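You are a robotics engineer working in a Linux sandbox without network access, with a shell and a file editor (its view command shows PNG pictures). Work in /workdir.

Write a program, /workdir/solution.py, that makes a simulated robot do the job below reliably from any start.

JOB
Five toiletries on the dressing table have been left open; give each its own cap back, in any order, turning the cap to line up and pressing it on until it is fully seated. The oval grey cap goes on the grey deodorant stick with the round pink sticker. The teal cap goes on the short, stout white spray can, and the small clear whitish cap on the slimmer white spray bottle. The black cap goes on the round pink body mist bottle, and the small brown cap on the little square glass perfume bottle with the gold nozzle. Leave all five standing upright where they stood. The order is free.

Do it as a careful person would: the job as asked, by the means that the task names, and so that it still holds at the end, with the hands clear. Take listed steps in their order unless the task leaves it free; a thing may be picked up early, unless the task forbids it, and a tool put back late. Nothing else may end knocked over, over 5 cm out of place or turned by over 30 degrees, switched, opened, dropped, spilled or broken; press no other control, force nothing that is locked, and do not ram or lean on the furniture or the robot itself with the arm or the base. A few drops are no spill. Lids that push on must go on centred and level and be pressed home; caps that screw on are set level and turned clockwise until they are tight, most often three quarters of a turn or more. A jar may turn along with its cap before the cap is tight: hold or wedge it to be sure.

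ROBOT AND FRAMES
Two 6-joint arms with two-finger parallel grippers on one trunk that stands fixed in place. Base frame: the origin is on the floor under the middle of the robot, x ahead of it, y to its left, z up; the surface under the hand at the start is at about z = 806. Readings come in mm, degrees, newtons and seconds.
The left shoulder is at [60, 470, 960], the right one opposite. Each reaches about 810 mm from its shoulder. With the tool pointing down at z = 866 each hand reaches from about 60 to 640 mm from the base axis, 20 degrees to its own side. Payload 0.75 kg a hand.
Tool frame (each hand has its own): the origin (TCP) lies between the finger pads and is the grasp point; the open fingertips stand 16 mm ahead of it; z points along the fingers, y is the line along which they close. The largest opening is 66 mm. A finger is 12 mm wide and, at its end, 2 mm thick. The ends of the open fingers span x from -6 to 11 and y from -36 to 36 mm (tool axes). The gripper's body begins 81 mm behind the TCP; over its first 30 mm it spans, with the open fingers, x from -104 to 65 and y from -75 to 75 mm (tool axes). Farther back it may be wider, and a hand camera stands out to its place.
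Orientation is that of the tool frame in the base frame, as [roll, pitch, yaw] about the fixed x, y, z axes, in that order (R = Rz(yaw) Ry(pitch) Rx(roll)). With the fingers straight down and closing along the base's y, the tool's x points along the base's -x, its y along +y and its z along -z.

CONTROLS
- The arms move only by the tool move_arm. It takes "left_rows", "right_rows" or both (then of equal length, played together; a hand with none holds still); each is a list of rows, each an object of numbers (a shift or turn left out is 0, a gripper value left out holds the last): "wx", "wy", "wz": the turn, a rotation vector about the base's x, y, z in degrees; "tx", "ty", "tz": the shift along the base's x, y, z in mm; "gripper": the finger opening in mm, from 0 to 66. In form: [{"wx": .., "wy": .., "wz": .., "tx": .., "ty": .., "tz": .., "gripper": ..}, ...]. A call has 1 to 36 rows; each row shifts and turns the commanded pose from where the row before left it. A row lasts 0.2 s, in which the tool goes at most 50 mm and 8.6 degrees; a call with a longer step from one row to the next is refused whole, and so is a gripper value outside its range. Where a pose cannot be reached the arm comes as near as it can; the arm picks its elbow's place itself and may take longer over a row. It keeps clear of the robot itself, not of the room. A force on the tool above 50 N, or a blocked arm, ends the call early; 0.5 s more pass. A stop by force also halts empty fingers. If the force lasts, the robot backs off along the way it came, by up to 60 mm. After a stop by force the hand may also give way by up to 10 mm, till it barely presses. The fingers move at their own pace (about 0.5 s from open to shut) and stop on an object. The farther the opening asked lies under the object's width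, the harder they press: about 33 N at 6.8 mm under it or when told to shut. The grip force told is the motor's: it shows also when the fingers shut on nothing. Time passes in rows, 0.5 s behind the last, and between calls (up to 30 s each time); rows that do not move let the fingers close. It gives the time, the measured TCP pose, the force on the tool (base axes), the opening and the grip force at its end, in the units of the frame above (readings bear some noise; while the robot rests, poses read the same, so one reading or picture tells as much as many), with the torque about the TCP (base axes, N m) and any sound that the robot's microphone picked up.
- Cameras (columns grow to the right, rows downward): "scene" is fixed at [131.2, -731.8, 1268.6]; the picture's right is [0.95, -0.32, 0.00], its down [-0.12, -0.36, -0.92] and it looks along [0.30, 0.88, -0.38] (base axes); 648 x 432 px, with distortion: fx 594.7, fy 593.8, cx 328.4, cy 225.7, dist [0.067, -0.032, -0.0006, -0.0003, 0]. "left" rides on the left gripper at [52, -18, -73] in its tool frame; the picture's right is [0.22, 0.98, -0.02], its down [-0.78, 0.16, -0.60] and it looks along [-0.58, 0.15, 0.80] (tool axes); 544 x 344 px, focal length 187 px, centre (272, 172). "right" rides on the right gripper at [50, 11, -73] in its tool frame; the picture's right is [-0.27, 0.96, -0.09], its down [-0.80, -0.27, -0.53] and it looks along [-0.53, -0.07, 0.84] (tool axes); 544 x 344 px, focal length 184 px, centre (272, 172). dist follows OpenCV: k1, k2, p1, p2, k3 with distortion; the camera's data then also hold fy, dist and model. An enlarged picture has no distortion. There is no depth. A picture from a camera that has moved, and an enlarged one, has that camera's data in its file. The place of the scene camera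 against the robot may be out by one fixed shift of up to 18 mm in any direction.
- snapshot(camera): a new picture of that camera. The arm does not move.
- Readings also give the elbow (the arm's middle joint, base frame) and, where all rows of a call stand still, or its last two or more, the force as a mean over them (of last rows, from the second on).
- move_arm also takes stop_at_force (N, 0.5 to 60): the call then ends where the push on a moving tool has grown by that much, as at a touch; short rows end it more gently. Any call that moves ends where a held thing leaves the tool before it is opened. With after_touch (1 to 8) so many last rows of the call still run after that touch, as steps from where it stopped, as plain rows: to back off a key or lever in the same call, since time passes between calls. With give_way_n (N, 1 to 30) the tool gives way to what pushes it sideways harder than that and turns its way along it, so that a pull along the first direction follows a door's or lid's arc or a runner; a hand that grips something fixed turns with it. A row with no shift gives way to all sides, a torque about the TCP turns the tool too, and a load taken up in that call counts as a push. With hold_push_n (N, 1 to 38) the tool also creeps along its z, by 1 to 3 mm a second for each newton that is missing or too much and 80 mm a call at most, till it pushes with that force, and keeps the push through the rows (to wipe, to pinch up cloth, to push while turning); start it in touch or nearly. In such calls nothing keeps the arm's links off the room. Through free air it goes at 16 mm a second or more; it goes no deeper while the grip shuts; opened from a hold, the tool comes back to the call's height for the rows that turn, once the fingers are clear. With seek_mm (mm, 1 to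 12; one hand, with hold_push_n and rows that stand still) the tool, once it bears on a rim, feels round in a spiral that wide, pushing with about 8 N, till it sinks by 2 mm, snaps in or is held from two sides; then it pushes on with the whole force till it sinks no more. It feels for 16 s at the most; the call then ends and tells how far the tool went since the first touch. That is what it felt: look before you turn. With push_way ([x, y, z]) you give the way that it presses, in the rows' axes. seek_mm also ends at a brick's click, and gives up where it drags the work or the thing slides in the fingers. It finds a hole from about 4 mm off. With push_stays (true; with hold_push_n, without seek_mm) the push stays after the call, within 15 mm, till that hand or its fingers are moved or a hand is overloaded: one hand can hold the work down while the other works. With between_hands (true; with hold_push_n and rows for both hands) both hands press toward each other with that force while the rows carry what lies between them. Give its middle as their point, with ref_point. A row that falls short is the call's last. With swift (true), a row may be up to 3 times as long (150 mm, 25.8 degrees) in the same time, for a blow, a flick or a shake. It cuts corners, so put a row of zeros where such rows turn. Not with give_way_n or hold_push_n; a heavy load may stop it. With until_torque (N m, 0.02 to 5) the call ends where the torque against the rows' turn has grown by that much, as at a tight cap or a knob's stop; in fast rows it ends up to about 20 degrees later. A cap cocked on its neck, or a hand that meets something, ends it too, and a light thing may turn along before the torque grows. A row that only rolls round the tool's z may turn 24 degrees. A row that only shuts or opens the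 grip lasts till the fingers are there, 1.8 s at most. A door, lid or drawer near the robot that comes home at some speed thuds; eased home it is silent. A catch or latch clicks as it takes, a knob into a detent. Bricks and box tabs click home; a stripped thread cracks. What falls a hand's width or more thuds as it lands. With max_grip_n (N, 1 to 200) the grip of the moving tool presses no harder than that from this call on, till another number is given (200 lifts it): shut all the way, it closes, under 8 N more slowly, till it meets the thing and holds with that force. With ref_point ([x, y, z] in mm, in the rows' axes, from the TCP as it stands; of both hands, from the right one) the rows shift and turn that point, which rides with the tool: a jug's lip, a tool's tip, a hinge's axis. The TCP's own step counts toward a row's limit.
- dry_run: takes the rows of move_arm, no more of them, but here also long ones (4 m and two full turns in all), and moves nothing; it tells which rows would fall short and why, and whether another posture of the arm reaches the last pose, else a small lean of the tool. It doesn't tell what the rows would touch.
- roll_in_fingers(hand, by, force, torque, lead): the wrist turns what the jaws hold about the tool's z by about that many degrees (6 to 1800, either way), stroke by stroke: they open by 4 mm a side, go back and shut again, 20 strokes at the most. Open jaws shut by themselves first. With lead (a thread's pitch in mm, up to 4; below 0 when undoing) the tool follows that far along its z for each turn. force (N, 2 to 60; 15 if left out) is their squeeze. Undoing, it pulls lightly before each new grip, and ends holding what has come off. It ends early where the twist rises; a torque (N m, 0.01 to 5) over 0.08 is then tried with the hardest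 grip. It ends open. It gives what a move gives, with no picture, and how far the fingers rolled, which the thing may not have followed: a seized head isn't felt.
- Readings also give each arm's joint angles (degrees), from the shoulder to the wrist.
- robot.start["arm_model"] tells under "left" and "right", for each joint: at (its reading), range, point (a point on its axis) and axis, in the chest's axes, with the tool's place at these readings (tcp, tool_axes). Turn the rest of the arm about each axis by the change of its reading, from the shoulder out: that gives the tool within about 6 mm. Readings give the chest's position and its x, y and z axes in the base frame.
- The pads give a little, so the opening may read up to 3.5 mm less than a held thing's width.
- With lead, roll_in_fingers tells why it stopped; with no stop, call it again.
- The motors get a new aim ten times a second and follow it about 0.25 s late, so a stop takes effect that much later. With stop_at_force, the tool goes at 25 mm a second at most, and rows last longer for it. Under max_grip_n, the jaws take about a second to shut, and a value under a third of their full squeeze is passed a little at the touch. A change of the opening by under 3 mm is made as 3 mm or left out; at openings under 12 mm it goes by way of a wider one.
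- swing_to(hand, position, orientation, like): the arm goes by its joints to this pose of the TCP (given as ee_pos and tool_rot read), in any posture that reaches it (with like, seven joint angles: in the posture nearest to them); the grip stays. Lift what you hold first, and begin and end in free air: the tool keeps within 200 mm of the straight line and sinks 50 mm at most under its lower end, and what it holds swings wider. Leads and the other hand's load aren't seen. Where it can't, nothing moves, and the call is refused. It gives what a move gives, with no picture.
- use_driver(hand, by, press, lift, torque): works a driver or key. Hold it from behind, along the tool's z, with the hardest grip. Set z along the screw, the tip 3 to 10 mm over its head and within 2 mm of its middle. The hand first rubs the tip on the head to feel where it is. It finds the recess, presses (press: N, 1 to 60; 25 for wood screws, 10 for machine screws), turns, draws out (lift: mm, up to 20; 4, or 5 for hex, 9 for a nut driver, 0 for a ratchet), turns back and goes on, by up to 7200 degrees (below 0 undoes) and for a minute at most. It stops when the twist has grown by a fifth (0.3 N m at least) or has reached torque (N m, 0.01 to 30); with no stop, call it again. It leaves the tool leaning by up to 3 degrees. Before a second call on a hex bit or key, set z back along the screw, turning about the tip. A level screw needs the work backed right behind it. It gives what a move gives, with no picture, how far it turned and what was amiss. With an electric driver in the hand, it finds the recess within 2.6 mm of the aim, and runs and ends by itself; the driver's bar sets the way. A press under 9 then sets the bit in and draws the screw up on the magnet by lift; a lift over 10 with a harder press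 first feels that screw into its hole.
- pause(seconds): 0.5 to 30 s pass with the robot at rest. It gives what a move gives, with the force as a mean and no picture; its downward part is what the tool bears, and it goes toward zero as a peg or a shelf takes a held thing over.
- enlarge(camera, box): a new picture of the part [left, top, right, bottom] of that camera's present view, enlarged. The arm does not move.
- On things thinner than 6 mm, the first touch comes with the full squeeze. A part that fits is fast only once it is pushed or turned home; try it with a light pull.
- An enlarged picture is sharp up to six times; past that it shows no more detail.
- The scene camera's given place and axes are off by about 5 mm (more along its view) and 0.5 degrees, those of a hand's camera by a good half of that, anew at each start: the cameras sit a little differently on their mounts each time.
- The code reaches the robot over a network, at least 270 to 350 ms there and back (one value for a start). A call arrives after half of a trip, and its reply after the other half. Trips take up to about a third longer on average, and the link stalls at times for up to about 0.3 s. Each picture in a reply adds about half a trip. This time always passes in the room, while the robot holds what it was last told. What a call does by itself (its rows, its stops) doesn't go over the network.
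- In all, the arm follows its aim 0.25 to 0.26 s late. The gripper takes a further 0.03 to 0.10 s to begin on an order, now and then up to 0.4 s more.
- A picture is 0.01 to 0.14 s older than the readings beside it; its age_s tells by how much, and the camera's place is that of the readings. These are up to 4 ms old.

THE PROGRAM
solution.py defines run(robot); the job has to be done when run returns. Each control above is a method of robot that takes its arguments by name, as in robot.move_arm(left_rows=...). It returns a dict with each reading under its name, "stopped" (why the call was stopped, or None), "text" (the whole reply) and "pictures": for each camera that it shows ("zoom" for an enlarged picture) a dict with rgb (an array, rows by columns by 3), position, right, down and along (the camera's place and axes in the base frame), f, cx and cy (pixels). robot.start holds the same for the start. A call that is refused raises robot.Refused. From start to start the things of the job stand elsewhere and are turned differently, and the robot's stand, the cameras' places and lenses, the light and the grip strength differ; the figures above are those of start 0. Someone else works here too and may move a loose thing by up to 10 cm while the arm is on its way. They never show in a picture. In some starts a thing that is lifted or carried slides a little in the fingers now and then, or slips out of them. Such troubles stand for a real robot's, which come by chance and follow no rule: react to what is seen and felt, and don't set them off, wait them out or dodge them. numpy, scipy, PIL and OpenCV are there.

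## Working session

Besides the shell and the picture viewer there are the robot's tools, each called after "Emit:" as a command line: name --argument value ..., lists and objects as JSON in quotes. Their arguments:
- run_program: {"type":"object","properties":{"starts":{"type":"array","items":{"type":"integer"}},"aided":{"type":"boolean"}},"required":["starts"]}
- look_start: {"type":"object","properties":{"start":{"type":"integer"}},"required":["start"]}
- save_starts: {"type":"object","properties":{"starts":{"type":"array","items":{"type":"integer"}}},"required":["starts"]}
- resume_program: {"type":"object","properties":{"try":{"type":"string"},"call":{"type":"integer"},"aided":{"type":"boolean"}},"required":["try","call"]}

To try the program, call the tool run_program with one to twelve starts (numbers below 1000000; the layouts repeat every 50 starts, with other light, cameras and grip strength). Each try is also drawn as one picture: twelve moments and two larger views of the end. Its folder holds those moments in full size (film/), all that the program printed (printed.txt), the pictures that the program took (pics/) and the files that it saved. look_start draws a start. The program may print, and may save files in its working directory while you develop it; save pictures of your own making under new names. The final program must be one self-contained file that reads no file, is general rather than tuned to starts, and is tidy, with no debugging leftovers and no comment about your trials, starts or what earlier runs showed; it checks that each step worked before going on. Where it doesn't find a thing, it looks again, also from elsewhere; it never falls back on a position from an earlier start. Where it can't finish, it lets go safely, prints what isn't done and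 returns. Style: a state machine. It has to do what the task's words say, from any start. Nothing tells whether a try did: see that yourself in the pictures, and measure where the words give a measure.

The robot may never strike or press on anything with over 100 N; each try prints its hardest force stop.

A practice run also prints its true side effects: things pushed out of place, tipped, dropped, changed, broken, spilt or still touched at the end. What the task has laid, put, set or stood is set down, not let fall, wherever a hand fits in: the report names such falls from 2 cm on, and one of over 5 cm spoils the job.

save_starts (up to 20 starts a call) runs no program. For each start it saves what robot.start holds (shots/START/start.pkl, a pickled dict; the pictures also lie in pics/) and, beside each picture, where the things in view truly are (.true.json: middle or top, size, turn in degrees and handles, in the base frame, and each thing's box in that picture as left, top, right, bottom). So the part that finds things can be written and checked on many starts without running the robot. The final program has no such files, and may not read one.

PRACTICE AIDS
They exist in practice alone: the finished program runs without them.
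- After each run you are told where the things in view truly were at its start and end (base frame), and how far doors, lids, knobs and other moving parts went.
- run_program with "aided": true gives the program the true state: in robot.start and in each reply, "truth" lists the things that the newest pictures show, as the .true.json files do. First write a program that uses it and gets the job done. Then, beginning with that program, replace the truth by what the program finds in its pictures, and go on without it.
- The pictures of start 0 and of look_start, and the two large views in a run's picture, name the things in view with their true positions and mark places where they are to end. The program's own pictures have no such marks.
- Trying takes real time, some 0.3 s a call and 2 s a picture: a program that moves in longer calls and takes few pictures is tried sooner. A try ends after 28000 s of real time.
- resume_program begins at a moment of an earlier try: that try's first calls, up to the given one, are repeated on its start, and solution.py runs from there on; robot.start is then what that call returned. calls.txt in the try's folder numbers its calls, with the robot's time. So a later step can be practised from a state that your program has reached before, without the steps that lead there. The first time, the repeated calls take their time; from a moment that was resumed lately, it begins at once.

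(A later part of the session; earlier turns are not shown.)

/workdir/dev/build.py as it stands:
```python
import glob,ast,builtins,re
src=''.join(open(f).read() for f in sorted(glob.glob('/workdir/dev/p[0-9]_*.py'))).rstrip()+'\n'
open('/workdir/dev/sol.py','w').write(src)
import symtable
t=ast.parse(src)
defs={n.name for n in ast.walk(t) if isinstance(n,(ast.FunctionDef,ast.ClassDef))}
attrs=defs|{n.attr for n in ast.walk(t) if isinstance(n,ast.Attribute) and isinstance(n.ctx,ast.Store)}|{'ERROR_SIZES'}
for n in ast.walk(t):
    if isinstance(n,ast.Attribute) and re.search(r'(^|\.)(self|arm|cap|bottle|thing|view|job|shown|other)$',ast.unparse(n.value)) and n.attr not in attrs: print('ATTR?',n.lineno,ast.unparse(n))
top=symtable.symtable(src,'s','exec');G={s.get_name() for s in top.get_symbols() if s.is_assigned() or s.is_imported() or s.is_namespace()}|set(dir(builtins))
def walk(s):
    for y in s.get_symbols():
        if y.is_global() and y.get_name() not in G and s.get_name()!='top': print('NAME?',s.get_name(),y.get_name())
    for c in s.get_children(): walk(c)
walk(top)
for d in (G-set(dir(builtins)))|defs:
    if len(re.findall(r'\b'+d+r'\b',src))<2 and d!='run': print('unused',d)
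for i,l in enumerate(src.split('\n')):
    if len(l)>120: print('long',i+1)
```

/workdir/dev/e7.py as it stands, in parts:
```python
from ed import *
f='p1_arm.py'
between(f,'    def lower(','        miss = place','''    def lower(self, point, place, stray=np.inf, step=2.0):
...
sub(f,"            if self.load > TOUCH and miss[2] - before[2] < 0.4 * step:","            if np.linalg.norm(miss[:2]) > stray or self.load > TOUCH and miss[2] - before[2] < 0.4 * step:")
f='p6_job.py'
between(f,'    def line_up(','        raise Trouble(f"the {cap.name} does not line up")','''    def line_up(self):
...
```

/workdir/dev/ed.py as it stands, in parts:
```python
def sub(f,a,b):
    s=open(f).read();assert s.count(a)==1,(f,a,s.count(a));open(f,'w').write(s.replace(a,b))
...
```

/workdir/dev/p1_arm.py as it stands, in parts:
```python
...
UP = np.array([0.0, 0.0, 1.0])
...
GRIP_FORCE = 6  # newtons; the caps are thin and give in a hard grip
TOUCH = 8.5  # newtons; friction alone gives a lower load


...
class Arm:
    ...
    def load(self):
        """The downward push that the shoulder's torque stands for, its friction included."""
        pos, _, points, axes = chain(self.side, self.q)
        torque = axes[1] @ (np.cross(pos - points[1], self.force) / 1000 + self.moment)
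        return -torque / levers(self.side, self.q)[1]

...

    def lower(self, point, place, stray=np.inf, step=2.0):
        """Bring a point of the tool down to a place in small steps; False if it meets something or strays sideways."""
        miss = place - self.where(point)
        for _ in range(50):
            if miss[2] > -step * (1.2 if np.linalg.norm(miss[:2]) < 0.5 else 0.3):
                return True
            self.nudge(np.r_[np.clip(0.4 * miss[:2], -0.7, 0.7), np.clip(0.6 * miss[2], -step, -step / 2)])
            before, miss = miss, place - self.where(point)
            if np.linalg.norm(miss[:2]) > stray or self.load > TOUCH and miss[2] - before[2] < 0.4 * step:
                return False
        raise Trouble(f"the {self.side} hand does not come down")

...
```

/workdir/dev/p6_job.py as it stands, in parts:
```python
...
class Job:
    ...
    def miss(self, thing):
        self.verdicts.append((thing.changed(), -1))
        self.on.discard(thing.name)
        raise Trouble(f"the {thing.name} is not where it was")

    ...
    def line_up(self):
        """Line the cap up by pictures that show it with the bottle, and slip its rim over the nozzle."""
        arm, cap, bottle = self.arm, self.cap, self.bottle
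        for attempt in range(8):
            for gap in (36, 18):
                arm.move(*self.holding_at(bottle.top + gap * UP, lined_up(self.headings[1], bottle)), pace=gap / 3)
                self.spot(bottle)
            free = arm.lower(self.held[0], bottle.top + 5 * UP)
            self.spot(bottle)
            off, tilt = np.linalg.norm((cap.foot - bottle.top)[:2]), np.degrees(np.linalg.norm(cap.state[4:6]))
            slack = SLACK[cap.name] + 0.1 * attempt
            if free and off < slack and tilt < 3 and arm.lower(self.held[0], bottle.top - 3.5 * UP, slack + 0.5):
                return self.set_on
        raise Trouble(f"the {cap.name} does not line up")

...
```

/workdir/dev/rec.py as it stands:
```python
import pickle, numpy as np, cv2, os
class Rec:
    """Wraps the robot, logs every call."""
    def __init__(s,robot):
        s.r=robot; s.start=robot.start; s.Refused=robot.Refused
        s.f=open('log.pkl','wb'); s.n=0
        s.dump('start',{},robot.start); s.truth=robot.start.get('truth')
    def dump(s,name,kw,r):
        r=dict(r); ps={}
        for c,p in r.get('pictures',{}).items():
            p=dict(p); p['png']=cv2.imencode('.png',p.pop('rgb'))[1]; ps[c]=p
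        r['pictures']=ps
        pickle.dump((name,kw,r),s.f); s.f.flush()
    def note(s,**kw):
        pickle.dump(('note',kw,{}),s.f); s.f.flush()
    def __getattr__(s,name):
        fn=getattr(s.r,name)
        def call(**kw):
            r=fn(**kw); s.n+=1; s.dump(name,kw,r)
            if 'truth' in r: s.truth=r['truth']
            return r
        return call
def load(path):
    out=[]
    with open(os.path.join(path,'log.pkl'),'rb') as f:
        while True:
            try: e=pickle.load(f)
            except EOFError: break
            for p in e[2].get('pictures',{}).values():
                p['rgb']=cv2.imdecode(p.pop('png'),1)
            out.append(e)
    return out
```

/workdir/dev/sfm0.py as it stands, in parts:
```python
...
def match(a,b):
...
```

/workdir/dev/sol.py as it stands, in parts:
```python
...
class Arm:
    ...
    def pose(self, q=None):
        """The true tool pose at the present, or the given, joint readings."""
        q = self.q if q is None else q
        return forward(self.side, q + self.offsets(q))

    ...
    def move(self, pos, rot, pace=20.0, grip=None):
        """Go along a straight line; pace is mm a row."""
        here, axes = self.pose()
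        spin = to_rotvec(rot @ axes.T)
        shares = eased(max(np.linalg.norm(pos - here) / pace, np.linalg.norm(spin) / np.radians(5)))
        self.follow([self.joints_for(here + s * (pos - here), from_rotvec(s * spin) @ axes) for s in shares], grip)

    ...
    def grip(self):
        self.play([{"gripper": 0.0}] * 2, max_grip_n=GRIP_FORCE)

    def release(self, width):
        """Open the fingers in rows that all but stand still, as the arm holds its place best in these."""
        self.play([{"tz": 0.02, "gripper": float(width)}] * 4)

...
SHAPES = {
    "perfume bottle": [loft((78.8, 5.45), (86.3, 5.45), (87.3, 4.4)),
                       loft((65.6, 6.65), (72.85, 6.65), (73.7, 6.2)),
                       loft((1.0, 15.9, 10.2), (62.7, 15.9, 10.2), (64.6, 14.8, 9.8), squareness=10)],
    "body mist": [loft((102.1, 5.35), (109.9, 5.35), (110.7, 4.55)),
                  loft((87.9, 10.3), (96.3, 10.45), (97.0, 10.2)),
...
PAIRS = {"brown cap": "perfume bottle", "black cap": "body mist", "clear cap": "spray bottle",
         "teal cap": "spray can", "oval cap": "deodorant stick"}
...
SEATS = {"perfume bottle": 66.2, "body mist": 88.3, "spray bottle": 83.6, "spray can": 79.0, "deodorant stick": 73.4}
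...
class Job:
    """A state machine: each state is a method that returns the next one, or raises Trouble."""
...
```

View /workdir/dev/m.png

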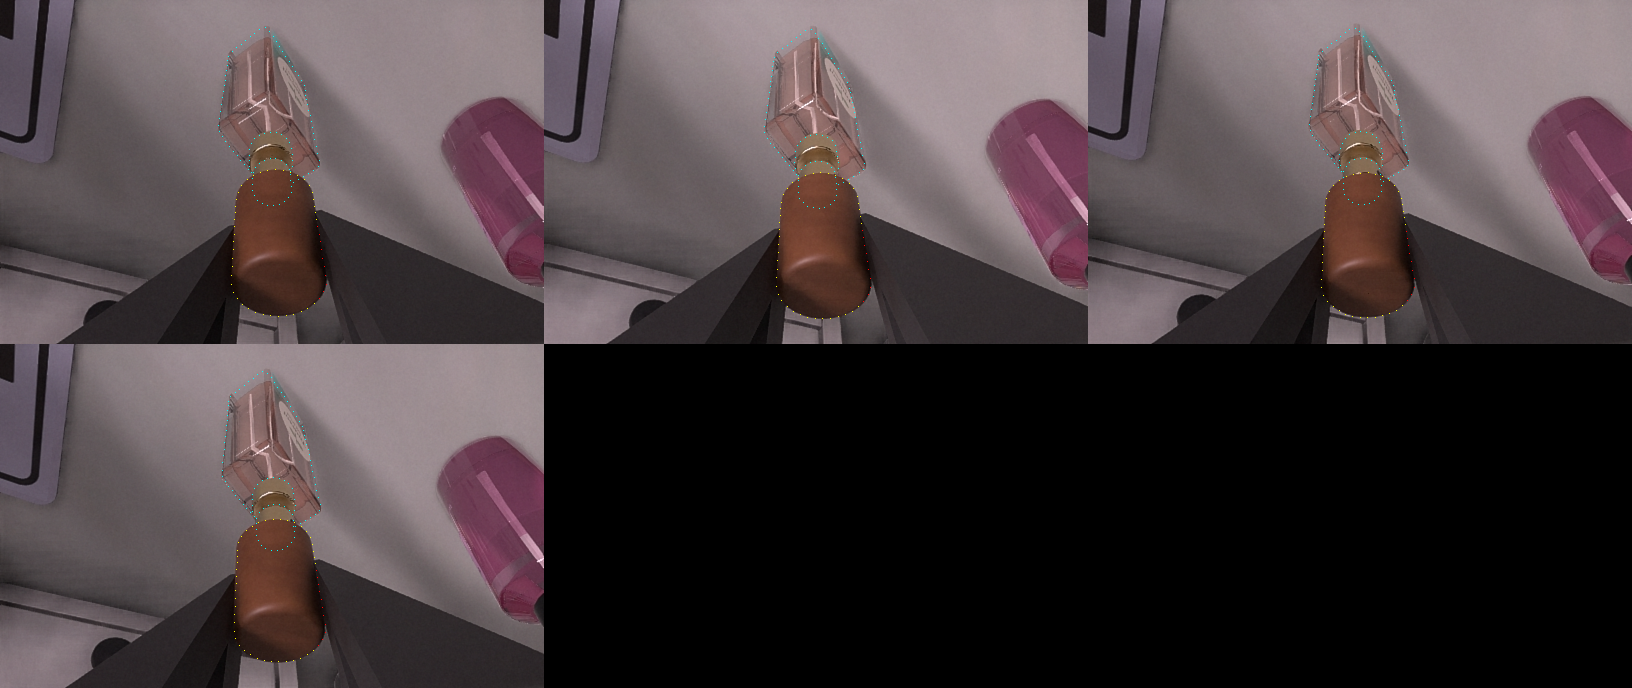

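```bash
cd /workdir/dev; cat > t26.py <<'E'
import re,glob,numpy as np
rows=[]
for p in sorted(glob.glob('/workdir/runs/02[345]_*/out.txt')):
    st=None;segs=[];cur=[];cap=None
    for l in open(p):
        m=re.match(r'#(\d+) ([A-Z_]+) cpu\d+ ?(\w+)?',l)
        k=re.match(r' +#(\d+) nudge e\[(.*)\] L(.*)',l)
        if k: cur.append((int(k[1]),*map(float,k[2].split()),float(k[3])));continue
        if cur and 'TRUTH' not in l and 'HEARD' not in l:
            if st=='LINE_UP': segs.append((cap,np.array(cur),bool(m and m[2]=='SET_ON')))
            cur=[]
        if m: st,cap=m[2],m[3]
    for (c0,a,_),(c1,b,ok) in zip(segs,segs[1:]):
        if c0==c1 and b[0,0]==a[-1,0]+2:
            rows.append((p.split('/')[-2],c1,ok,a[:,4],b))
print(len(rows),sum(r[2] for r in rows))
import collections
for c in('brown','clear','black','teal','oval'):
    R=[r for r in rows if r[1]==c];ex=np.array([r[4][:,4].max()-r[3].max() for r in R if r[2]])
    print(c,len(R),'fail',sum(not r[2] for r in R),np.sort(ex).round(1))
for r in rows:
    if not r[2] or r[4][:,4].max()-r[3].max()>1.2:
        print(r[0],r[1],r[2],'free',r[3][-6:],'pass L',r[4][:,4],'z',(r[4][:,3]-3.5).round(1),'lat',np.hypot(r[4][:,1],r[4][:,2]).round(1))
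E
python3 t26.py | sed 's/  */ /g'
```

```text
35 30
brown 9 fail 3 [-0.5 -0.5 0. 0.2 0.2 1. ]
clear 8 fail 2 [-0.7 0.3 0.3 0.4 0.8 2.3]
black 6 fail 0 [-1.4 -0.4 0. 0.1 0.2 1.2]
teal 6 fail 0 [-2.9 -0.9 -0.5 -0.3 -0.1 0. ]
oval 6 fail 0 [-0.7 -0.2 -0.1 0. 0.4 0.7]
025_start2001 clear False free [-2.4 -4.9 -6. -2.7 -1.7 -5.2] pass L [-4.1 3.2] z [3. 2.5] lat [0.7 2.6]
025_start2001 black True free [1.6 4.3 4.2 4.6 3.4 4.3] pass L [4.9 2.8 4.2 4.9 5.7 5.8 4.7] z [ 6.6 4.5 4.2 3.7 2.3 -0.5 -1.9] lat [0.9 0.3 1. 1.1 1.3 0.5 0.4]
025_start33 clear False free [5.7 6.2 5.5 4.7 5.2 4.2] pass L [2.3 1. 0.2] z [ 2.2 -0.4 -3.1] lat [1.5 1.5 1.6]
025_start33 clear True free [4.1 2.1 3.6 3.7 3.4 2.1] pass L [4.2 1.1 5.6 5.5 5. 3.6 3.5 4.5 5.8 5.6 6.4 5.9] z [ 4.6 4.6 3.8 2.1 2.3 0.3 -0.8 -0.6 -1.5 -1.3 -2.5 -3.9] lat [0.6 0.2 0.8 0.3 0.8 0.2 0.1 0.4 1. 1.4 0.9 0.3]
025_start33 brown False free [7. 5.7 5.8 4. 5.3 3.7] pass L [4. 5.1 8.2 9.3] z [ 3.1 2.2 0.5 -0.7] lat [0.8 0.6 1.4 1.7]
025_start33 brown False free [6.3 6.7 6.4 5.5 4.3 5.3] pass L [ 5.9 6.9 7.7 9.4 11.1 10.9] z [ 2.9 2.2 0.4 -0.4 -1.6 -2.1] lat [0.3 0.7 1.3 1.1 1.2 1.8]
025_start33 brown False free [5.5 5.9 6.9 6.4 7. 7.2] pass L [6.5 7.5 8.9] z [3.6 1.3 0.6] lat [0.2 0.7 1.3]
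```

```bash
cd /workdir/dev; cat > t27.py <<'E'
from off import *
import re
from rec import load
rows=[]
for p in sorted(glob.glob('/workdir/runs/02[345]_*/out.txt')):
    st=None;segs=[];cur=[];cap=None;sc={}
    for l in open(p):
        m=re.match(r'#(\d+) ([A-Z_]+) cpu\d+ ?(\w+)?',l)
        k=re.match(r' +#(\d+) nudge e\[(.*)\] L(.*)',l)
        s=re.match(r' +#\d+ spot (\w+ \w+) .* sc\[(.*)\]',l)
        if s: sc[s[1]]=float(s[2].split()[1])
        if k: cur.append((int(k[1]),*map(float,k[2].split()),float(k[3])));continue
        if cur and 'TRUTH' not in l and 'HEARD' not in l:
            if st in('LINE_UP','SET_ON'):
                b=PAIRS[cap+' cap'];a=np.array(cur)
                if st=='SET_ON': a[:,3]-=(SHAPES[b][0][:,2].max()-SEATS[b])*np.exp(sc[b]/100)-1
                elif segs and a[0,0]==segs[-1][1][-1,0]+2: a[:,3]-=3.5
                else: a[:,3]+=5
                segs.append((cap,a))
            cur=[]
        if m: st,cap=m[2],m[3]
    for (c0,a),(c1,b) in zip(segs,segs[1:]):
        if c0==c1 and b[0,0]==a[-1,0]+2:
            k=np.argmax(np.r_[b[:,3],-9]<-1.2);rows.append((p.split('/')[-2],c1,a,b[:k+1]))
pickle.dump(rows,open('pass.pkl','wb'))
for c in('brown','clear','black','teal','oval'):
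    R=[r for r in rows if r[1]==c];ex=np.array([r[3][:,4].max()-r[2][:,4].max() for r in R])
    print(c,len(R),np.sort(ex).round(1)[-14:])
print('free max',np.sort([r[2][:,4].max() for r in rows]).round(1)[::4])
for r in rows:
    if r[3][:,4].max()-r[2][:,4].max()>1.2:
        print(r[0],r[1],'free',r[2][:,4].max(),'L',r[3][:,4],'z',r[3][:,3].round(1),'lat',np.hypot(r[3][:,1],r[3][:,2]).round(1))
E
python3 t27.py | sed 's/  */ /g'
```

```text
brown 29 [0. 0.1 0.1 0.2 0.2 0.2 0.2 0.5 0.7 0.8 1. 1.7 2.3 4.4]
clear 28 [0.1 0.1 0.2 0.3 0.3 0.3 0.3 0.4 0.4 0.5 0.6 0.8 0.9 1.7]
black 26 [-0.1 0. 0. 0. 0.1 0.2 0.2 0.2 0.5 0.6 0.7 1.2 1.4 1.9]
teal 26 [-0.1 -0.1 0. 0. 0.1 0.2 0.2 0.3 0.4 0.5 0.6 0.7 1.8 2.4]
oval 26 [-0.1 0. 0.1 0.1 0.1 0.2 0.3 0.4 1.1 1.2 1.5 1.6 3.5 5.9]
free max [1. 2.3 3.3 3.6 4.1 4.3 4.5 4.7 5. 5.3 5.7 5.8 5.8 5.9 6. 6.1 6.1 6.2 6.3 6.3 6.4 6.4 6.5 6.5 6.5 6.6 6.7 6.7 6.9 7. 7.1 7.3 7.3 7.7]
023_start14 oval free 1.0 L [2.4 0.9 5.3 6.5 6.9 6.6] z [ 5.3 2.7 2.7 1.9 -0.1 -1.9] lat [1.2 1.5 2.5 3.1 2. 1.4]
023_start15 oval free 4.7 L [6.2 5.7 4.4 4.2] z [ 5.7 3.2 0.6 -1.7] lat [0.8 0.4 0.4 0.4]
023_start21 oval free 2.1 L [1.8 3.5 4.9 5.3 5.6] z [ 5. 2.8 1.8 0.1 -2.9] lat [0.1 0.3 1.4 1.4 1.2]
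023_start22 black free 4.3 L [4.7 2.8 5.7] z [ 2.9 0. -1.6] lat [0.2 0.6 0.7]
024_start1024 teal free 2.8 L [3.7 4.1 1.1 3.8 4.6] z [ 3.7 1.9 0.6 0.3 -2.2] lat [0.9 1. 0.8 0.8 0.6]
024_start1026 oval free 3.8 L [1.4 3.1 5.4 5.3] z [ 2.5 2.1 1.5 -1.6] lat [0.4 1.2 2.1 0.7]
024_start1026 teal free 3.3 L [0.7 1.6 4.6 5.7 3.9] z [ 4.7 2.7 1.4 0. -1.5] lat [0.5 0.2 0.6 1. 0.6]
024_start1030 black free 4.3 L [4.7 4.8 3.9 5.5 4.9 6.1 6.2 5.1 3. ] z [ 5.9 3.8 3.9 3.8 2.7 1.4 -0.9 -0.9 -3. ] lat [0.3 0.4 0.1 1.2 0.6 0.8 0.2 0.4 0.4]
024_start1031 oval free 6.5 L [7.7 6.1 5.6 6.9] z [ 5. 3.1 1.3 -1.4] lat [0.6 0.7 0.8 0.4]
025_start2001 black free 4.6 L [4.9 2.8 4.2 4.9 5.7 5.8 4.7] z [ 6.6 4.5 4.2 3.7 2.3 -0.5 -1.9] lat [0.9 0.3 1. 1.1 1.3 0.5 0.4]
025_start33 clear free 4.1 L [4.2 1.1 5.6 5.5 5. 3.6 3.5 4.5 5.8] z [ 4.6 4.6 3.8 2.1 2.3 0.3 -0.8 -0.6 -1.5] lat [0.6 0.2 0.8 0.3 0.8 0.2 0.1 0.4 1. ]
025_start33 brown free 7.0 L [4. 5.1 8.2 9.3] z [ 3.1 2.2 0.5 -0.7] lat [0.8 0.6 1.4 1.7]
025_start33 brown free 6.7 L [ 5.9 6.9 7.7 9.4 11.1] z [ 2.9 2.2 0.4 -0.4 -1.6] lat [0.3 0.7 1.3 1.1 1.2]
025_start33 brown free 7.2 L [6.5 7.5 8.9] z [3.6 1.3 0.6] lat [0.2 0.7 1.3]
```

```bash
cd /workdir/dev; cat ed.py; cat brief.py; python3 - <<'E'
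from ed import *
sub('p1_arm.py','''    def lower(self, point, place, stray=np.inf, step=2.0):
        """Bring a point of the tool down to a place in small steps; False if it meets something or strays sideways."""
''','''    def lower(self, point, place, stray=np.inf, load=np.inf, step=2.0):
        """Bring a point of the tool down to a place in small steps.

        False if it is held up on the way, or passes the limit given for its stray or its load.
        """
''')
sub('p1_arm.py','''            if np.linalg.norm(miss[:2]) > stray or self.load > TOUCH and miss[2] - before[2] < 0.4 * step:
''','''            held_up = self.load > TOUCH and miss[2] - before[2] < 0.4 * step
            if held_up or np.linalg.norm(miss[:2]) > stray or self.load > load:
''')
sub('p6_job.py','''            if free and off < slack and tilt < 3 and arm.lower(self.held[0], bottle.top - 3.5 * UP, slack + 0.5):
                return self.set_on
''','''            if free and off < slack and tilt < 3:
                # A rim that meets the spray button must not push it.
                if arm.lower(self.held[0], bottle.top - 3.5 * UP, slack + 0.5, max(BRUSH, arm.load + 1.2)):
                    return self.set_on
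''')
sub('p1_arm.py','''TOUCH = 8.5  # newtons; friction alone gives a lower load
''','''BRUSH, TOUCH = 7.8, 8.5  # loads in newtons that tell of a likely and a sure touch; friction alone gives less
''')
E
python3 build.py
```

```text
def sub(f,a,b):
    s=open(f).read();assert s.count(a)==1,(f,a,s.count(a));open(f,'w').write(s.replace(a,b))
def between(f,a,b,new):
    s=open(f).read();i=s.index(a);j=s.index(b,i);open(f,'w').write(s[:i]+new+s[j:])
import sys,glob,re
for p in sorted(sum((glob.glob(f'/workdir/runs/{a}*') for a in sys.argv[1:]),[])):
    print(p[14:]);line='';st='';last='';sh={}
    for l in open(p+'/out.txt'):
        m=re.match(r'#(\d+) ([A-Z_]+) cpu\d+ ?(.*)',l)
        if m:
            st=m[2]
            if st in('CHOOSE','RECOVER') and line: print(' ',line,last);line=last=''
            if st=='LINE_UP': lu=int(m[1])
            if st=='SET_ON': line+=f' lu{int(m[1])-lu}'
            if st=='MEASURE': w=m[3].split();line=f'#{m[1]} {w[0]} {w[2][0]} lean{w[3]}'
            if st in('RECOVER','SCAN') and int(m[1])>40: print('  #'+m[1],st)
        elif 'RESTED' in l: line+=' rest'+l.split()[3]+' off%.1f'%sum(float(x)**2 for x in re.search(r'\[(.*?)\]',l)[1].split())**.5
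        elif 'HEARD' in l: line+=f' {st.lower()}:{l.split()[2]}'
        elif ' bear ' in l: last=re.sub(r' +',' ',l[l.index('bear'):].strip())
        elif re.search('Trouble|TRUTH|Error|Not done',l) and not('TRUTH' in l and ' cap ' in l and st=='PRESS'): print('   ',l.strip()[:150])
```

```bash
cd /workdir; cat runs/024_start1018/solution.py; cat > solution.py <<'E'
import sys,os; sys.path.insert(0,'/workdir/dev')
import wrap,sol,numpy as np
from sol import *
def run(robot):
    mode=int(abs(robot.start['left_ee_pos'][0])*10)%4
    seen=set();print('mode',mode)
    def first(k):
        if k in seen: return False
        seen.add(k);return True
    press,inspect,pick,carry,rise=Job.press,Job.inspect,Job.pick,Job.carry,Job.rise
    if mode in(0,1):
        def p(s): return s.confirm if first(('p',s.cap.name)) else press(s)
        Job.press=p
    if mode==1:
        def i(s):
            r=inspect(s);return s.pick if first(('i',s.cap.name)) else r
        Job.inspect=i
    if mode==2:
        def pk(s):
            if len(s.done) in(0,2) and first(('k',s.cap.name)): s.cap.state[:2]+=[8,5] if s.done else [-20,25]
            return pick(s)
        def c(s):
            if len(s.done) in(1,3,4) and first(('c',s.cap.name)): s.bottle.state[:2]+={1:[-30,-20],3:[-6,5],4:[3,-2]}[len(s.done)]
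            return carry(s)
        Job.pick,Job.carry=pk,c
    if mode==3:
        def r(s):
            if s.held and len(s.done) in(1,3,4) and first(('d',len(s.done))):
                pos,rot=s.arm.pose();s.arm.move(pos+{1:15,3:40,4:90}[len(s.done)]*UP,rot);s.arm.release(s.gape);s.arm.grip()
            rise(s)
        Job.rise=r
    wrap.run(robot)
E
python3 - <<'E'
import glob,sys
sys.path.insert(0,'/workdir/dev')
import pickle
for p in sorted(glob.glob('/workdir/runs/02[345]_*/log.pkl')):
    e=pickle.load(open(p,'rb'));print(p.split('/')[-2][9:],int(abs(e[2]['left_ee_pos'][0])*10)%4,end=' | ')
E
```

```text
import sys; sys.path.insert(0,'/workdir/dev')
import wrap,sol
def run(robot):
    if int(robot.start['left_ee_pos'][0]*10)%2: sol.ENDWISE=-3
    wrap.run(robot,cheat=False)
12 0 | 14 0 | 15 0 | 16 1 | 17 1 | 18 2 | 19 3 | 21 1 | 22 0 | 6 3 | 1018 0 | 1023 0 | 1024 2 | 1026 0 | 1027 1 | 1028 1 | 1029 2 | 1030 0 | 1031 0 | 1032 2 | 2001 1 | 3003 3 | 33 2 | 34 2 | 4011 1 | 5025 3 | 
```

Emit:
run_program --starts '[12,14,1026,16,17,21,18,33,19,6,3003,5025]' --aided true

```text
start 12: the program ran to its end; ended at 1418 s after 719 calls; force stops 0; side effects: none; picture: runs/026_start12/film.png
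truly, at the start (base frame, mm): deodorant stick middle [518.0, 224.0, 787.0], turned -149.0 degrees; dry shampoo can middle [439.0, 255.0, 782.0], turned -23.0 degrees; small face mist middle [525.0, 64.0, 786.0], turned 153.0 degrees; pink body mist middle [505.0, -103.0, 788.0], turned 17.0 degrees; square perfume bottle middle [429.0, -153.0, 776.0], turned -157.0 degrees; square perfume bottle spray button middle [429.0, -153.0, 818.0], slid to -0.0 (shut 0.0, open 4.0); pink body mist spray button middle [505.0, -103.0, 842.0], slid to -0.0 (shut 0.0, open 4.0); square perfume bottle cap middle [365.0, -143.0, 756.0], turned -87.0 degrees; pink body mist cap middle [367.0, -41.0, 758.0], turned -139.0 degrees; setting spray cap middle [625.0, -237.0, 947.0], turned -129.0 degrees; roll-on cap middle [586.0, -97.0, 824.0], turned -116.0 degrees; setting spray middle [625.0, -237.0, 888.0], turned -129.0 degrees; powder jar lid middle [635.0, -179.0, 861.0], turned -87.0 degrees; powder jar middle [635.0, -179.0, 849.0], turned -87.0 degrees; mascara cap middle [565.0, -331.0, 818.0], turned -137.0 degrees; roll-on deodorant middle [586.0, -97.0, 788.0], turned -116.0 degrees
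truly, at the end (base frame, mm): deodorant stick middle [518.0, 223.0, 787.0], turned -149.0 degrees; dry shampoo can middle [438.0, 254.0, 782.0], turned -23.0 degrees; small face mist middle [525.0, 64.0, 786.0], turned 153.0 degrees; pink body mist middle [505.0, -102.0, 788.0], turned 17.0 degrees; square perfume bottle middle [431.0, -151.0, 776.0], turned -157.0 degrees; dry shampoo can cap middle [438.0, 254.0, 830.0], turned -92.0 degrees; charging cable plug middle [366.0, -418.0, 746.0], turned 110.0 degrees; square perfume bottle cap middle [431.0, -151.0, 816.0], turned -43.0 degrees; no smoking sign middle [434.0, -382.0, 743.0], turned -92.0 degrees; white charging cable middle [408.0, -438.0, 746.0]; portable radio speaker middle [499.0, 433.0, 761.0], turned -83.0 degrees; charging cable plug middle [421.0, -458.0, 748.0], turned -100.0 degrees; no entry sign middle [456.0, -412.0, 744.0], turned -94.0 degrees; mascara cap middle [565.0, -331.0, 818.0], turned -137.0 degrees; cotton pad jar lid middle [556.0, -471.0, 895.0], turned -87.0 degrees; travel atomiser cap middle [611.0, 356.0, 913.0], turned -84.0 degrees
truly, parts that move: square perfume bottle spray button slides from 0 (shut) to 4 (open) mm: -0 at the start, -0 to -0 on the way, -0 at the end; pink body mist spray button slides from 0 (shut) to 4 (open) mm: -0 at the start, -0 to -0 on the way, -0 at the end; dry shampoo can spray button slides from 0 (shut) to 4 (open) mm: -0 at the start, -0 to -0 on the way, -0 at the end; speaker play button slides from 0 (shut) to 1 (open) mm: -0 at the start, -0 to -0 on the way, -0 at the end; drop-shaped perfume bottle spray button slides from 0 (shut) to 4 (open) mm: -0 at the start, -0 to -0 on the way, -0 at the end; peach perfume bottle spray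 button slides from 0 (shut) to 4 (open) mm: -0 at the start, -0 to -0 on the way, -0 at the end; small face mist spray button slides from 0 (shut) to 4 (open) mm: -0 at the start, -0 to -0 on the way, -0 at the end; curler handle turns from 0 (shut) to 15 (open) degrees: -0 at the start, -0 to -0 on the way, -0 at the end
mode 0
done 5 {'oval cap': 2, 'clear cap': 2, 'black cap': 2, 'teal cap': 2, 'brown cap': 2}

start 14: the program ran to its end; ended at 1729 s after 885 calls; force stops 0; side effects: none; picture: runs/026_start14/film.png
truly, at the start (base frame, mm): deodorant stick middle [496.0, 194.0, 747.0], turned -67.0 degrees; dry shampoo can middle [451.0, 8.0, 743.0], turned -108.0 degrees; small face mist middle [491.0, -67.0, 745.0], turned -113.0 degrees; pink body mist middle [520.0, -131.0, 747.0], turned -138.0 degrees; square perfume bottle middle [404.0, -187.0, 736.0], turned -137.0 degrees; square perfume bottle spray button middle [404.0, -187.0, 776.0], slid to -0.0 (shut 0.0, open 4.0); setting spray cap middle [601.0, -285.0, 912.0], turned -87.0 degrees; pink body mist spray button middle [520.0, -131.0, 798.0], slid to -0.0 (shut 0.0, open 4.0); setting spray middle [601.0, -285.0, 850.0], turned -87.0 degrees; small face mist spray button middle [491.0, -67.0, 794.0], slid to -0.0 (shut 0.0, open 4.0); mascara cap middle [532.0, -371.0, 777.0], turned -144.0 degrees; powder jar lid middle [619.0, -222.0, 820.0], turned -57.0 degrees; square perfume bottle cap middle [353.0, -150.0, 716.0], turned -128.0 degrees; powder jar middle [619.0, -222.0, 808.0], turned -57.0 degrees; curler handle middle [587.0, -342.0, 803.0], turned to -0.0 degrees (shut 0.0, open 15.0); eyelash curler middle [597.0, -353.0, 815.0], turned -131.0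 degrees
truly, at the end (base frame, mm): deodorant stick middle [496.0, 194.0, 747.0], turned -67.0 degrees; dry shampoo can middle [451.0, 8.0, 743.0], turned -108.0 degrees; small face mist middle [492.0, -66.0, 745.0], turned -113.0 degrees; pink body mist middle [518.0, -132.0, 747.0], turned -138.0 degrees; square perfume bottle middle [404.0, -187.0, 736.0], turned -137.0 degrees; square perfume bottle cap middle [404.0, -187.0, 776.0], turned -62.0 degrees; charging cable plug middle [321.0, -432.0, 707.0], turned 100.0 degrees; white charging cable middle [361.0, -441.0, 707.0]; no smoking sign middle [395.0, -405.0, 704.0], turned -99.0 degrees; charging cable plug middle [371.0, -480.0, 709.0], turned -107.0 degrees; no entry sign middle [412.0, -439.0, 705.0], turned -101.0 degrees; mascara cap middle [532.0, -371.0, 777.0], turned -144.0 degrees; cotton pad jar lid middle [506.0, -510.0, 851.0], turned -94.0 degrees; speaker power button middle [540.0, 420.0, 741.0], slid to -0.0 (shut 0.0, open 1.0); speaker play button middle [540.0, 394.0, 741.0], slid to -0.0 (shut 0.0, open 1.0); cotton pad middle [506.0, -510.0, 807.0]
truly, parts that move: square perfume bottle spray button slides from 0 (shut) to 4 (open) mm: -0 at the start, -0 to -0 on the way, -0 at the end; pink body mist spray button slides from 0 (shut) to 4 (open) mm: -0 at the start, -0 to -0 on the way, -0 at the end; small face mist spray button slides from 0 (shut) to 4 (open) mm: -0 at the start, -0 to -0 on the way, -0 at the end; curler handle turns from 0 (shut) to 15 (open) degrees: -0 at the start, -0 to -0 on the way, -0 at the end; drop-shaped perfume bottle spray button slides from 0 (shut) to 4 (open) mm: -0 at the start, -0 to -0 on the way, -0 at the end; dry shampoo can spray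 button slides from 0 (shut) to 4 (open) mm: -0 at the start, -0 to -0 on the way, -0 at the end; deodorant spray button slides from 0 (shut) to 3 (open) mm: -0 at the start, -0 to -0 on the way, -0 at the end; speaker play button slides from 0 (shut) to 1 (open) mm: -0 at the start, -0 to -0 on the way, -0 at the end
mode 0
done 4 {'oval cap': 2, 'black cap': 2, 'clear cap': 2, 'teal cap': 1, 'brown cap': 6}

start 1026: the program ran to its end; ended at 1393 s after 703 calls; force stops 0; side effects: none; picture: runs/026_start1026/film.png
truly, at the start (base frame, mm): deodorant stick middle [489.0, 349.0, 774.0], turned 86.0 degrees; dry shampoo can middle [516.0, 188.0, 769.0], turned -52.0 degrees; small face mist middle [512.0, 34.0, 772.0], turned -73.0 degrees; pink body mist middle [543.0, -100.0, 774.0], turned -99.0 degrees; square perfume bottle middle [420.0, -147.0, 764.0], turned 144.0 degrees; square perfume bottle spray button middle [420.0, -147.0, 809.0], slid to -0.0 (shut 0.0, open 4.0); square perfume bottle cap middle [367.0, -111.0, 743.0], turned -118.0 degrees; pink body mist cap middle [374.0, -12.0, 745.0], turned -31.0 degrees; small face mist spray button middle [512.0, 34.0, 824.0], slid to -0.0 (shut 0.0, open 4.0); pink body mist spray button middle [543.0, -100.0, 828.0], slid to -0.0 (shut 0.0, open 4.0); small face mist cap middle [378.0, 87.0, 743.0], turned -138.0 degrees; roll-on cap middle [610.0, -54.0, 806.0], turned -88.0 degrees; dry shampoo can spray button middle [516.0, 188.0, 818.0], slid to -0.0 (shut 0.0, open 4.0); dry shampoo can cap middle [373.0, 167.0, 745.0], turned -89.0 degrees; deodorant stick cap middle [366.0, 277.0, 744.0], turned -87.0 degrees; round perfume bottle cap middle [631.0, 297.0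, 936.0], turned -92.0 degrees
truly, at the end (base frame, mm): deodorant stick middle [490.0, 349.0, 774.0], turned 86.0 degrees; dry shampoo can middle [515.0, 188.0, 769.0], turned -51.0 degrees; small face mist middle [510.0, 36.0, 772.0], turned -71.0 degrees; pink body mist middle [544.0, -99.0, 774.0], turned -99.0 degrees; square perfume bottle middle [420.0, -147.0, 764.0], turned 144.0 degrees; charging cable plug middle [371.0, -401.0, 733.0], turned 108.0 degrees; deodorant stick cap middle [490.0, 349.0, 811.0], turned -93.0 degrees; square perfume bottle cap middle [420.0, -147.0, 807.0], turned -49.0 degrees; white charging cable middle [409.0, -417.0, 732.0]; no smoking sign middle [444.0, -363.0, 729.0], turned -92.0 degrees; charging cable plug middle [429.0, -443.0, 734.0], turned -100.0 degrees; no entry sign middle [466.0, -396.0, 731.0], turned -94.0 degrees; portable radio speaker middle [519.0, 489.0, 748.0], turned -83.0 degrees; cotton pad jar lid middle [571.0, -458.0, 882.0], turned -87.0 degrees; mascara cap middle [581.0, -312.0, 798.0], turned -137.0 degrees; cotton pad middle [571.0, -458.0, 836.0]
truly, parts that move: square perfume bottle spray button slides from 0 (shut) to 4 (open) mm: -0 at the start, -0 to -0 on the way, -0 at the end; small face mist spray button slides from 0 (shut) to 4 (open) mm: -0 at the start, -0 to -0 on the way, -0 at the end; pink body mist spray button slides from 0 (shut) to 4 (open) mm: -0 at the start, -0 to -0 on the way, -0 at the end; dry shampoo can spray button slides from 0 (shut) to 4 (open) mm: -0 at the start, -0 to -0 on the way, -0 at the end; drop-shaped perfume bottle spray button slides from 0 (shut) to 4 (open) mm: -0 at the start, -0 to -0 on the way, -0 at the end; curler handle turns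 from 0 (shut) to 15 (open) degrees: -0 at the start, -0 to -0 on the way, -0 at the end; speaker play button slides from 0 (shut) to 1 (open) mm: -0 at the start, -0 to -0 on the way, -0 at the end; speaker power button slides from 0 (shut) to 1 (open) mm: -0 at the start, -0 to -0 on the way, -0 at the end
mode 0
done 5 {'oval cap': 2, 'black cap': 2, 'teal cap': 2, 'clear cap': 2, 'brown cap': 2}

start 16: the program ran to its end; ended at 2471 s after 1296 calls; force stops 0; side effects: none; picture: runs/026_start16/film.png
truly, at the start (base frame, mm): deodorant stick middle [342.0, 338.0, 860.0], turned -168.0 degrees; dry shampoo can middle [383.0, 206.0, 854.0], turned 59.0 degrees; small face mist middle [432.0, 31.0, 859.0], turned -96.0 degrees; pink body mist middle [502.0, 10.0, 861.0], turned 75.0 degrees; square perfume bottle middle [317.0, -225.0, 848.0], turned 35.0 degrees; dry shampoo can spray button middle [383.0, 206.0, 906.0], slid to -0.0 (shut 0.0, open 4.0); deodorant stick cap middle [300.0, 280.0, 828.0], turned -62.0 degrees; dry shampoo can cap middle [298.0, 155.0, 828.0], turned -110.0 degrees; round perfume bottle cap middle [584.0, 296.0, 1032.0], turned -91.0 degrees; green mousse can cap middle [586.0, 157.0, 1022.0], turned -107.0 degrees; small face mist spray button middle [432.0, 31.0, 918.0], slid to -0.0 (shut 0.0, open 4.0); lilac liner brush middle [539.0, 319.0, 918.0], turned -171.0 degrees; round perfume bottle middle [584.0, 296.0, 968.0], turned -91.0 degrees; square perfume bottle spray button middle [317.0, -225.0, 895.0], slid to -0.0 (shut 0.0, open 4.0); pink body mist cap middle [318.0, -33.0, 828.0], turned -85.0 degrees; lip balm lid middle [601.0, 228.0, 927.0], turned -89.0 degrees
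truly, at the end (base frame, mm): deodorant stick middle [342.0, 339.0, 861.0], turned -168.0 degrees; dry shampoo can middle [382.0, 207.0, 854.0], turned 59.0 degrees; small face mist middle [432.0, 31.0, 859.0], turned -96.0 degrees; pink body mist middle [503.0, 11.0, 861.0], turned 75.0 degrees; square perfume bottle middle [319.0, -226.0, 848.0], turned 35.0 degrees; deodorant stick cap middle [342.0, 339.0, 903.0], turned -169.0 degrees; square perfume bottle cap middle [319.0, -226.0, 893.0], turned 83.0 degrees; dry shampoo can cap middle [382.0, 207.0, 907.0], turned -130.0 degrees; charging cable plug middle [307.0, -467.0, 815.0], turned 111.0 degrees; no smoking sign middle [386.0, -425.0, 811.0], turned -92.0 degrees; portable radio speaker middle [461.0, 504.0, 831.0], turned -83.0 degrees; white charging cable middle [349.0, -490.0, 814.0]; lilac liner brush middle [539.0, 319.0, 918.0], turned -171.0 degrees; travel atomiser cap middle [588.0, 416.0, 999.0], turned -85.0 degrees; no entry sign middle [410.0, -460.0, 812.0], turned -94.0 degrees; travel atomiser middle [588.0, 416.0, 953.0], turned -85.0 degrees
truly, parts that move: dry shampoo can spray button slides from 0 (shut) to 4 (open) mm: -0 at the start, -0 to -0 on the way, -0 at the end; small face mist spray button slides from 0 (shut) to 4 (open) mm: -0 at the start, -0 to -0 on the way, -0 at the end; square perfume bottle spray button slides from 0 (shut) to 4 (open) mm: -0 at the start, -0 to -0 on the way, -0 at the end; pink body mist spray button slides from 0 (shut) to 4 (open) mm: -0 at the start, -0 to -0 on the way, -0 at the end; drop-shaped perfume bottle spray button slides from 0 (shut) to 4 (open) mm: -0 at the start, -0 to -0 on the way, -0 at the end; curler handle turns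 from 0 (shut) to 15 (open) degrees: -0 at the start, -0 to -0 on the way, -0 at the end; speaker play button slides from 0 (shut) to 2 (open) mm: -0 at the start, -0 to -0 on the way, -0 at the end; left small drawer slides from 0 (shut) to 148 (open) mm: 0 at the start, 0 to 0 on the way, 0 at the end
mode 1
done 5 {'oval cap': 3, 'black cap': 3, 'clear cap': 3, 'teal cap': 3, 'brown cap': 3}

start 17: the program ran to its end; ended at 3010 s after 1458 calls; force stops 0; side effects: none; picture: runs/026_start17/film.png
truly, at the start (base frame, mm): deodorant stick middle [397.0, 391.0, 749.0], turned 154.0 degrees; dry shampoo can middle [536.0, 357.0, 746.0], turned 156.0 degrees; small face mist middle [429.0, 113.0, 747.0], turned 104.0 degrees; pink body mist middle [513.0, 11.0, 749.0], turned -22.0 degrees; square perfume bottle middle [463.0, -104.0, 738.0], turned 61.0 degrees; deodorant stick cap middle [361.0, 300.0, 721.0], turned -26.0 degrees; dry shampoo can spray button middle [536.0, 357.0, 795.0], slid to -0.0 (shut 0.0, open 4.0); dry shampoo can cap middle [368.0, 232.0, 723.0], turned -141.0 degrees; round perfume bottle cap middle [619.0, 347.0, 899.0], turned -88.0 degrees; lilac liner brush middle [579.0, 365.0, 801.0], turned -168.0 degrees; small face mist spray button middle [429.0, 113.0, 796.0], slid to -0.0 (shut 0.0, open 4.0); drop-shaped perfume bottle spray button middle [633.0, 406.0, 880.0], slid to -0.0 (shut 0.0, open 4.0); travel atomiser cap middle [618.0, 453.0, 871.0], turned -82.0 degrees; green mousse can cap middle [617.0, 226.0, 904.0], turned -87.0 degrees; square perfume bottle spray button middle [463.0, -104.0, 779.0], slid to -0.0 (shut 0.0, open 4.0); speaker play button middle [481.0, 509.0, 744.0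], slid to -0.0 (shut 0.0, open 1.0)
truly, at the end (base frame, mm): deodorant stick middle [395.0, 390.0, 749.0], turned 154.0 degrees; dry shampoo can middle [527.0, 358.0, 746.0], turned 155.0 degrees; small face mist middle [430.0, 112.0, 747.0], turned 104.0 degrees; pink body mist middle [518.0, 5.0, 749.0], turned -26.0 degrees; square perfume bottle middle [465.0, -102.0, 738.0], turned 60.0 degrees; deodorant stick cap middle [395.0, 390.0, 785.0], turned -25.0 degrees; charging cable plug middle [406.0, -340.0, 710.0], turned 111.0 degrees; dry shampoo can cap middle [527.0, 358.0, 797.0], turned -50.0 degrees; white charging cable middle [444.0, -354.0, 709.0]; charging cable plug middle [464.0, -378.0, 711.0], turned -97.0 degrees; no smoking sign middle [474.0, -300.0, 707.0], turned -89.0 degrees; portable radio speaker middle [501.0, 526.0, 724.0], turned -80.0 degrees; lilac liner brush middle [579.0, 365.0, 801.0], turned -168.0 degrees; no entry sign middle [497.0, -330.0, 708.0], turned -91.0 degrees; square perfume bottle cap middle [465.0, -102.0, 777.0], turned -167.0 degrees; travel atomiser cap middle [618.0, 453.0, 871.0], turned -82.0 degrees
truly, parts that move: dry shampoo can spray button slides from 0 (shut) to 4 (open) mm: -0 at the start, -0 to -0 on the way, -0 at the end; small face mist spray button slides from 0 (shut) to 4 (open) mm: -0 at the start, -0 to -0 on the way, -0 at the end; drop-shaped perfume bottle spray button slides from 0 (shut) to 4 (open) mm: -0 at the start, -0 to -0 on the way, -0 at the end; square perfume bottle spray button slides from 0 (shut) to 4 (open) mm: -0 at the start, -0 to -0 on the way, -0 at the end; speaker play button slides from 0 (shut) to 1 (open) mm: -0 at the start, -0 to -0 on the way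, -0 at the end; pink body mist spray button slides from 0 (shut) to 4 (open) mm: -0 at the start, -0 to -0 on the way, -0 at the end; peach perfume bottle spray button slides from 0 (shut) to 4 (open) mm: -0 at the start, -0 to -0 on the way, -0 at the end; wide table drawer slides from 0 (shut) to 263 (open) mm: -0 at the start, -0 to -0 on the way, -0 at the end
mode 1
done 5 {'oval cap': 4, 'teal cap': 4, 'black cap': 3, 'brown cap': 3, 'clear cap': 3}

start 21: the program ran to its end; ended at 2624 s after 1338 calls; force stops 0; side effects: none; picture: runs/026_start21/film.png
truly, at the start (base frame, mm): deodorant stick middle [524.0, 241.0, 766.0], turned 131.0 degrees; dry shampoo can middle [549.0, 46.0, 763.0], turned -9.0 degrees; small face mist middle [462.0, -62.0, 767.0], turned -55.0 degrees; pink body mist middle [541.0, -217.0, 769.0], turned -162.0 degrees; square perfume bottle middle [404.0, -247.0, 756.0], turned -47.0 degrees; small face mist spray button middle [462.0, -62.0, 820.0], slid to -0.0 (shut 0.0, open 4.0); pink body mist spray button middle [541.0, -217.0, 824.0], slid to -0.0 (shut 0.0, open 4.0); square perfume bottle cap middle [381.0, -153.0, 736.0], turned -143.0 degrees; setting spray cap middle [625.0, -278.0, 930.0], turned -160.0 degrees; pink body mist cap middle [387.0, -51.0, 738.0], turned -97.0 degrees; setting spray middle [625.0, -278.0, 869.0], turned -160.0 degrees; small face mist cap middle [388.0, 29.0, 737.0], turned -67.0 degrees; mascara cap middle [562.0, -366.0, 793.0], turned -142.0 degrees; roll-on cap middle [614.0, -125.0, 803.0], turned -109.0 degrees; powder jar lid middle [646.0, -209.0, 840.0], turned -97.0 degrees; deodorant spray button middle [673.0, -103.0, 890.0], slid to -0.0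 (shut 0.0, open 3.0)
truly, at the end (base frame, mm): deodorant stick middle [524.0, 240.0, 766.0], turned 131.0 degrees; dry shampoo can middle [548.0, 46.0, 763.0], turned -9.0 degrees; small face mist middle [462.0, -61.0, 767.0], turned -55.0 degrees; pink body mist middle [541.0, -217.0, 769.0], turned -162.0 degrees; square perfume bottle middle [408.0, -242.0, 756.0], turned -47.0 degrees; square perfume bottle cap middle [408.0, -242.0, 796.0], turned -126.0 degrees; charging cable plug middle [349.0, -437.0, 727.0], turned 105.0 degrees; no smoking sign middle [423.0, -406.0, 723.0], turned -97.0 degrees; white charging cable middle [392.0, -461.0, 726.0]; charging cable plug middle [402.0, -484.0, 728.0], turned -105.0 degrees; pink body mist cap middle [541.0, -217.0, 823.0], turned -85.0 degrees; no entry sign middle [442.0, -440.0, 725.0], turned -99.0 degrees; cotton pad jar lid middle [540.0, -510.0, 874.0], turned -92.0 degrees; speaker power button middle [544.0, 440.0, 761.0], slid to -0.0 (shut 0.0, open 1.0); speaker play button middle [545.0, 413.0, 761.0], slid to -0.0 (shut 0.0, open 1.0); deodorant stick cap middle [524.0, 240.0, 802.0], turned -48.0 degrees
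truly, parts that move: small face mist spray button slides from 0 (shut) to 4 (open) mm: -0 at the start, -0 to -0 on the way, -0 at the end; pink body mist spray button slides from 0 (shut) to 4 (open) mm: -0 at the start, -0 to -0 on the way, -0 at the end; deodorant spray button slides from 0 (shut) to 3 (open) mm: -0 at the start, -0 to -0 on the way, -0 at the end; speaker play button slides from 0 (shut) to 1 (open) mm: -0 at the start, -0 to -0 on the way, -0 at the end; speaker power button slides from 0 (shut) to 1 (open) mm: -0 at the start, -0 to -0 on the way, -0 at the end; square perfume bottle spray button slides from 0 (shut) to 4 (open) mm: -0 at the start, -0 to -0 on the way, -0 at the end; drop-shaped perfume bottle spray button slides from 0 (shut) to 4 (open) mm: -0 at the start, -0 to -0 on the way, -0 at the end; dry shampoo can spray button slides from 0 (shut) to 4 (open) mm: -0 at the start, -0 to -0 on the way, -0 at the end
mode 1
done 5 {'oval cap': 3, 'teal cap': 3, 'black cap': 3, 'clear cap': 3, 'brown cap': 3}

start 18: the program did not end by itself; ended at 257 s after 126 calls; force stops 0; side effects: none; picture: runs/026_start18/film.png
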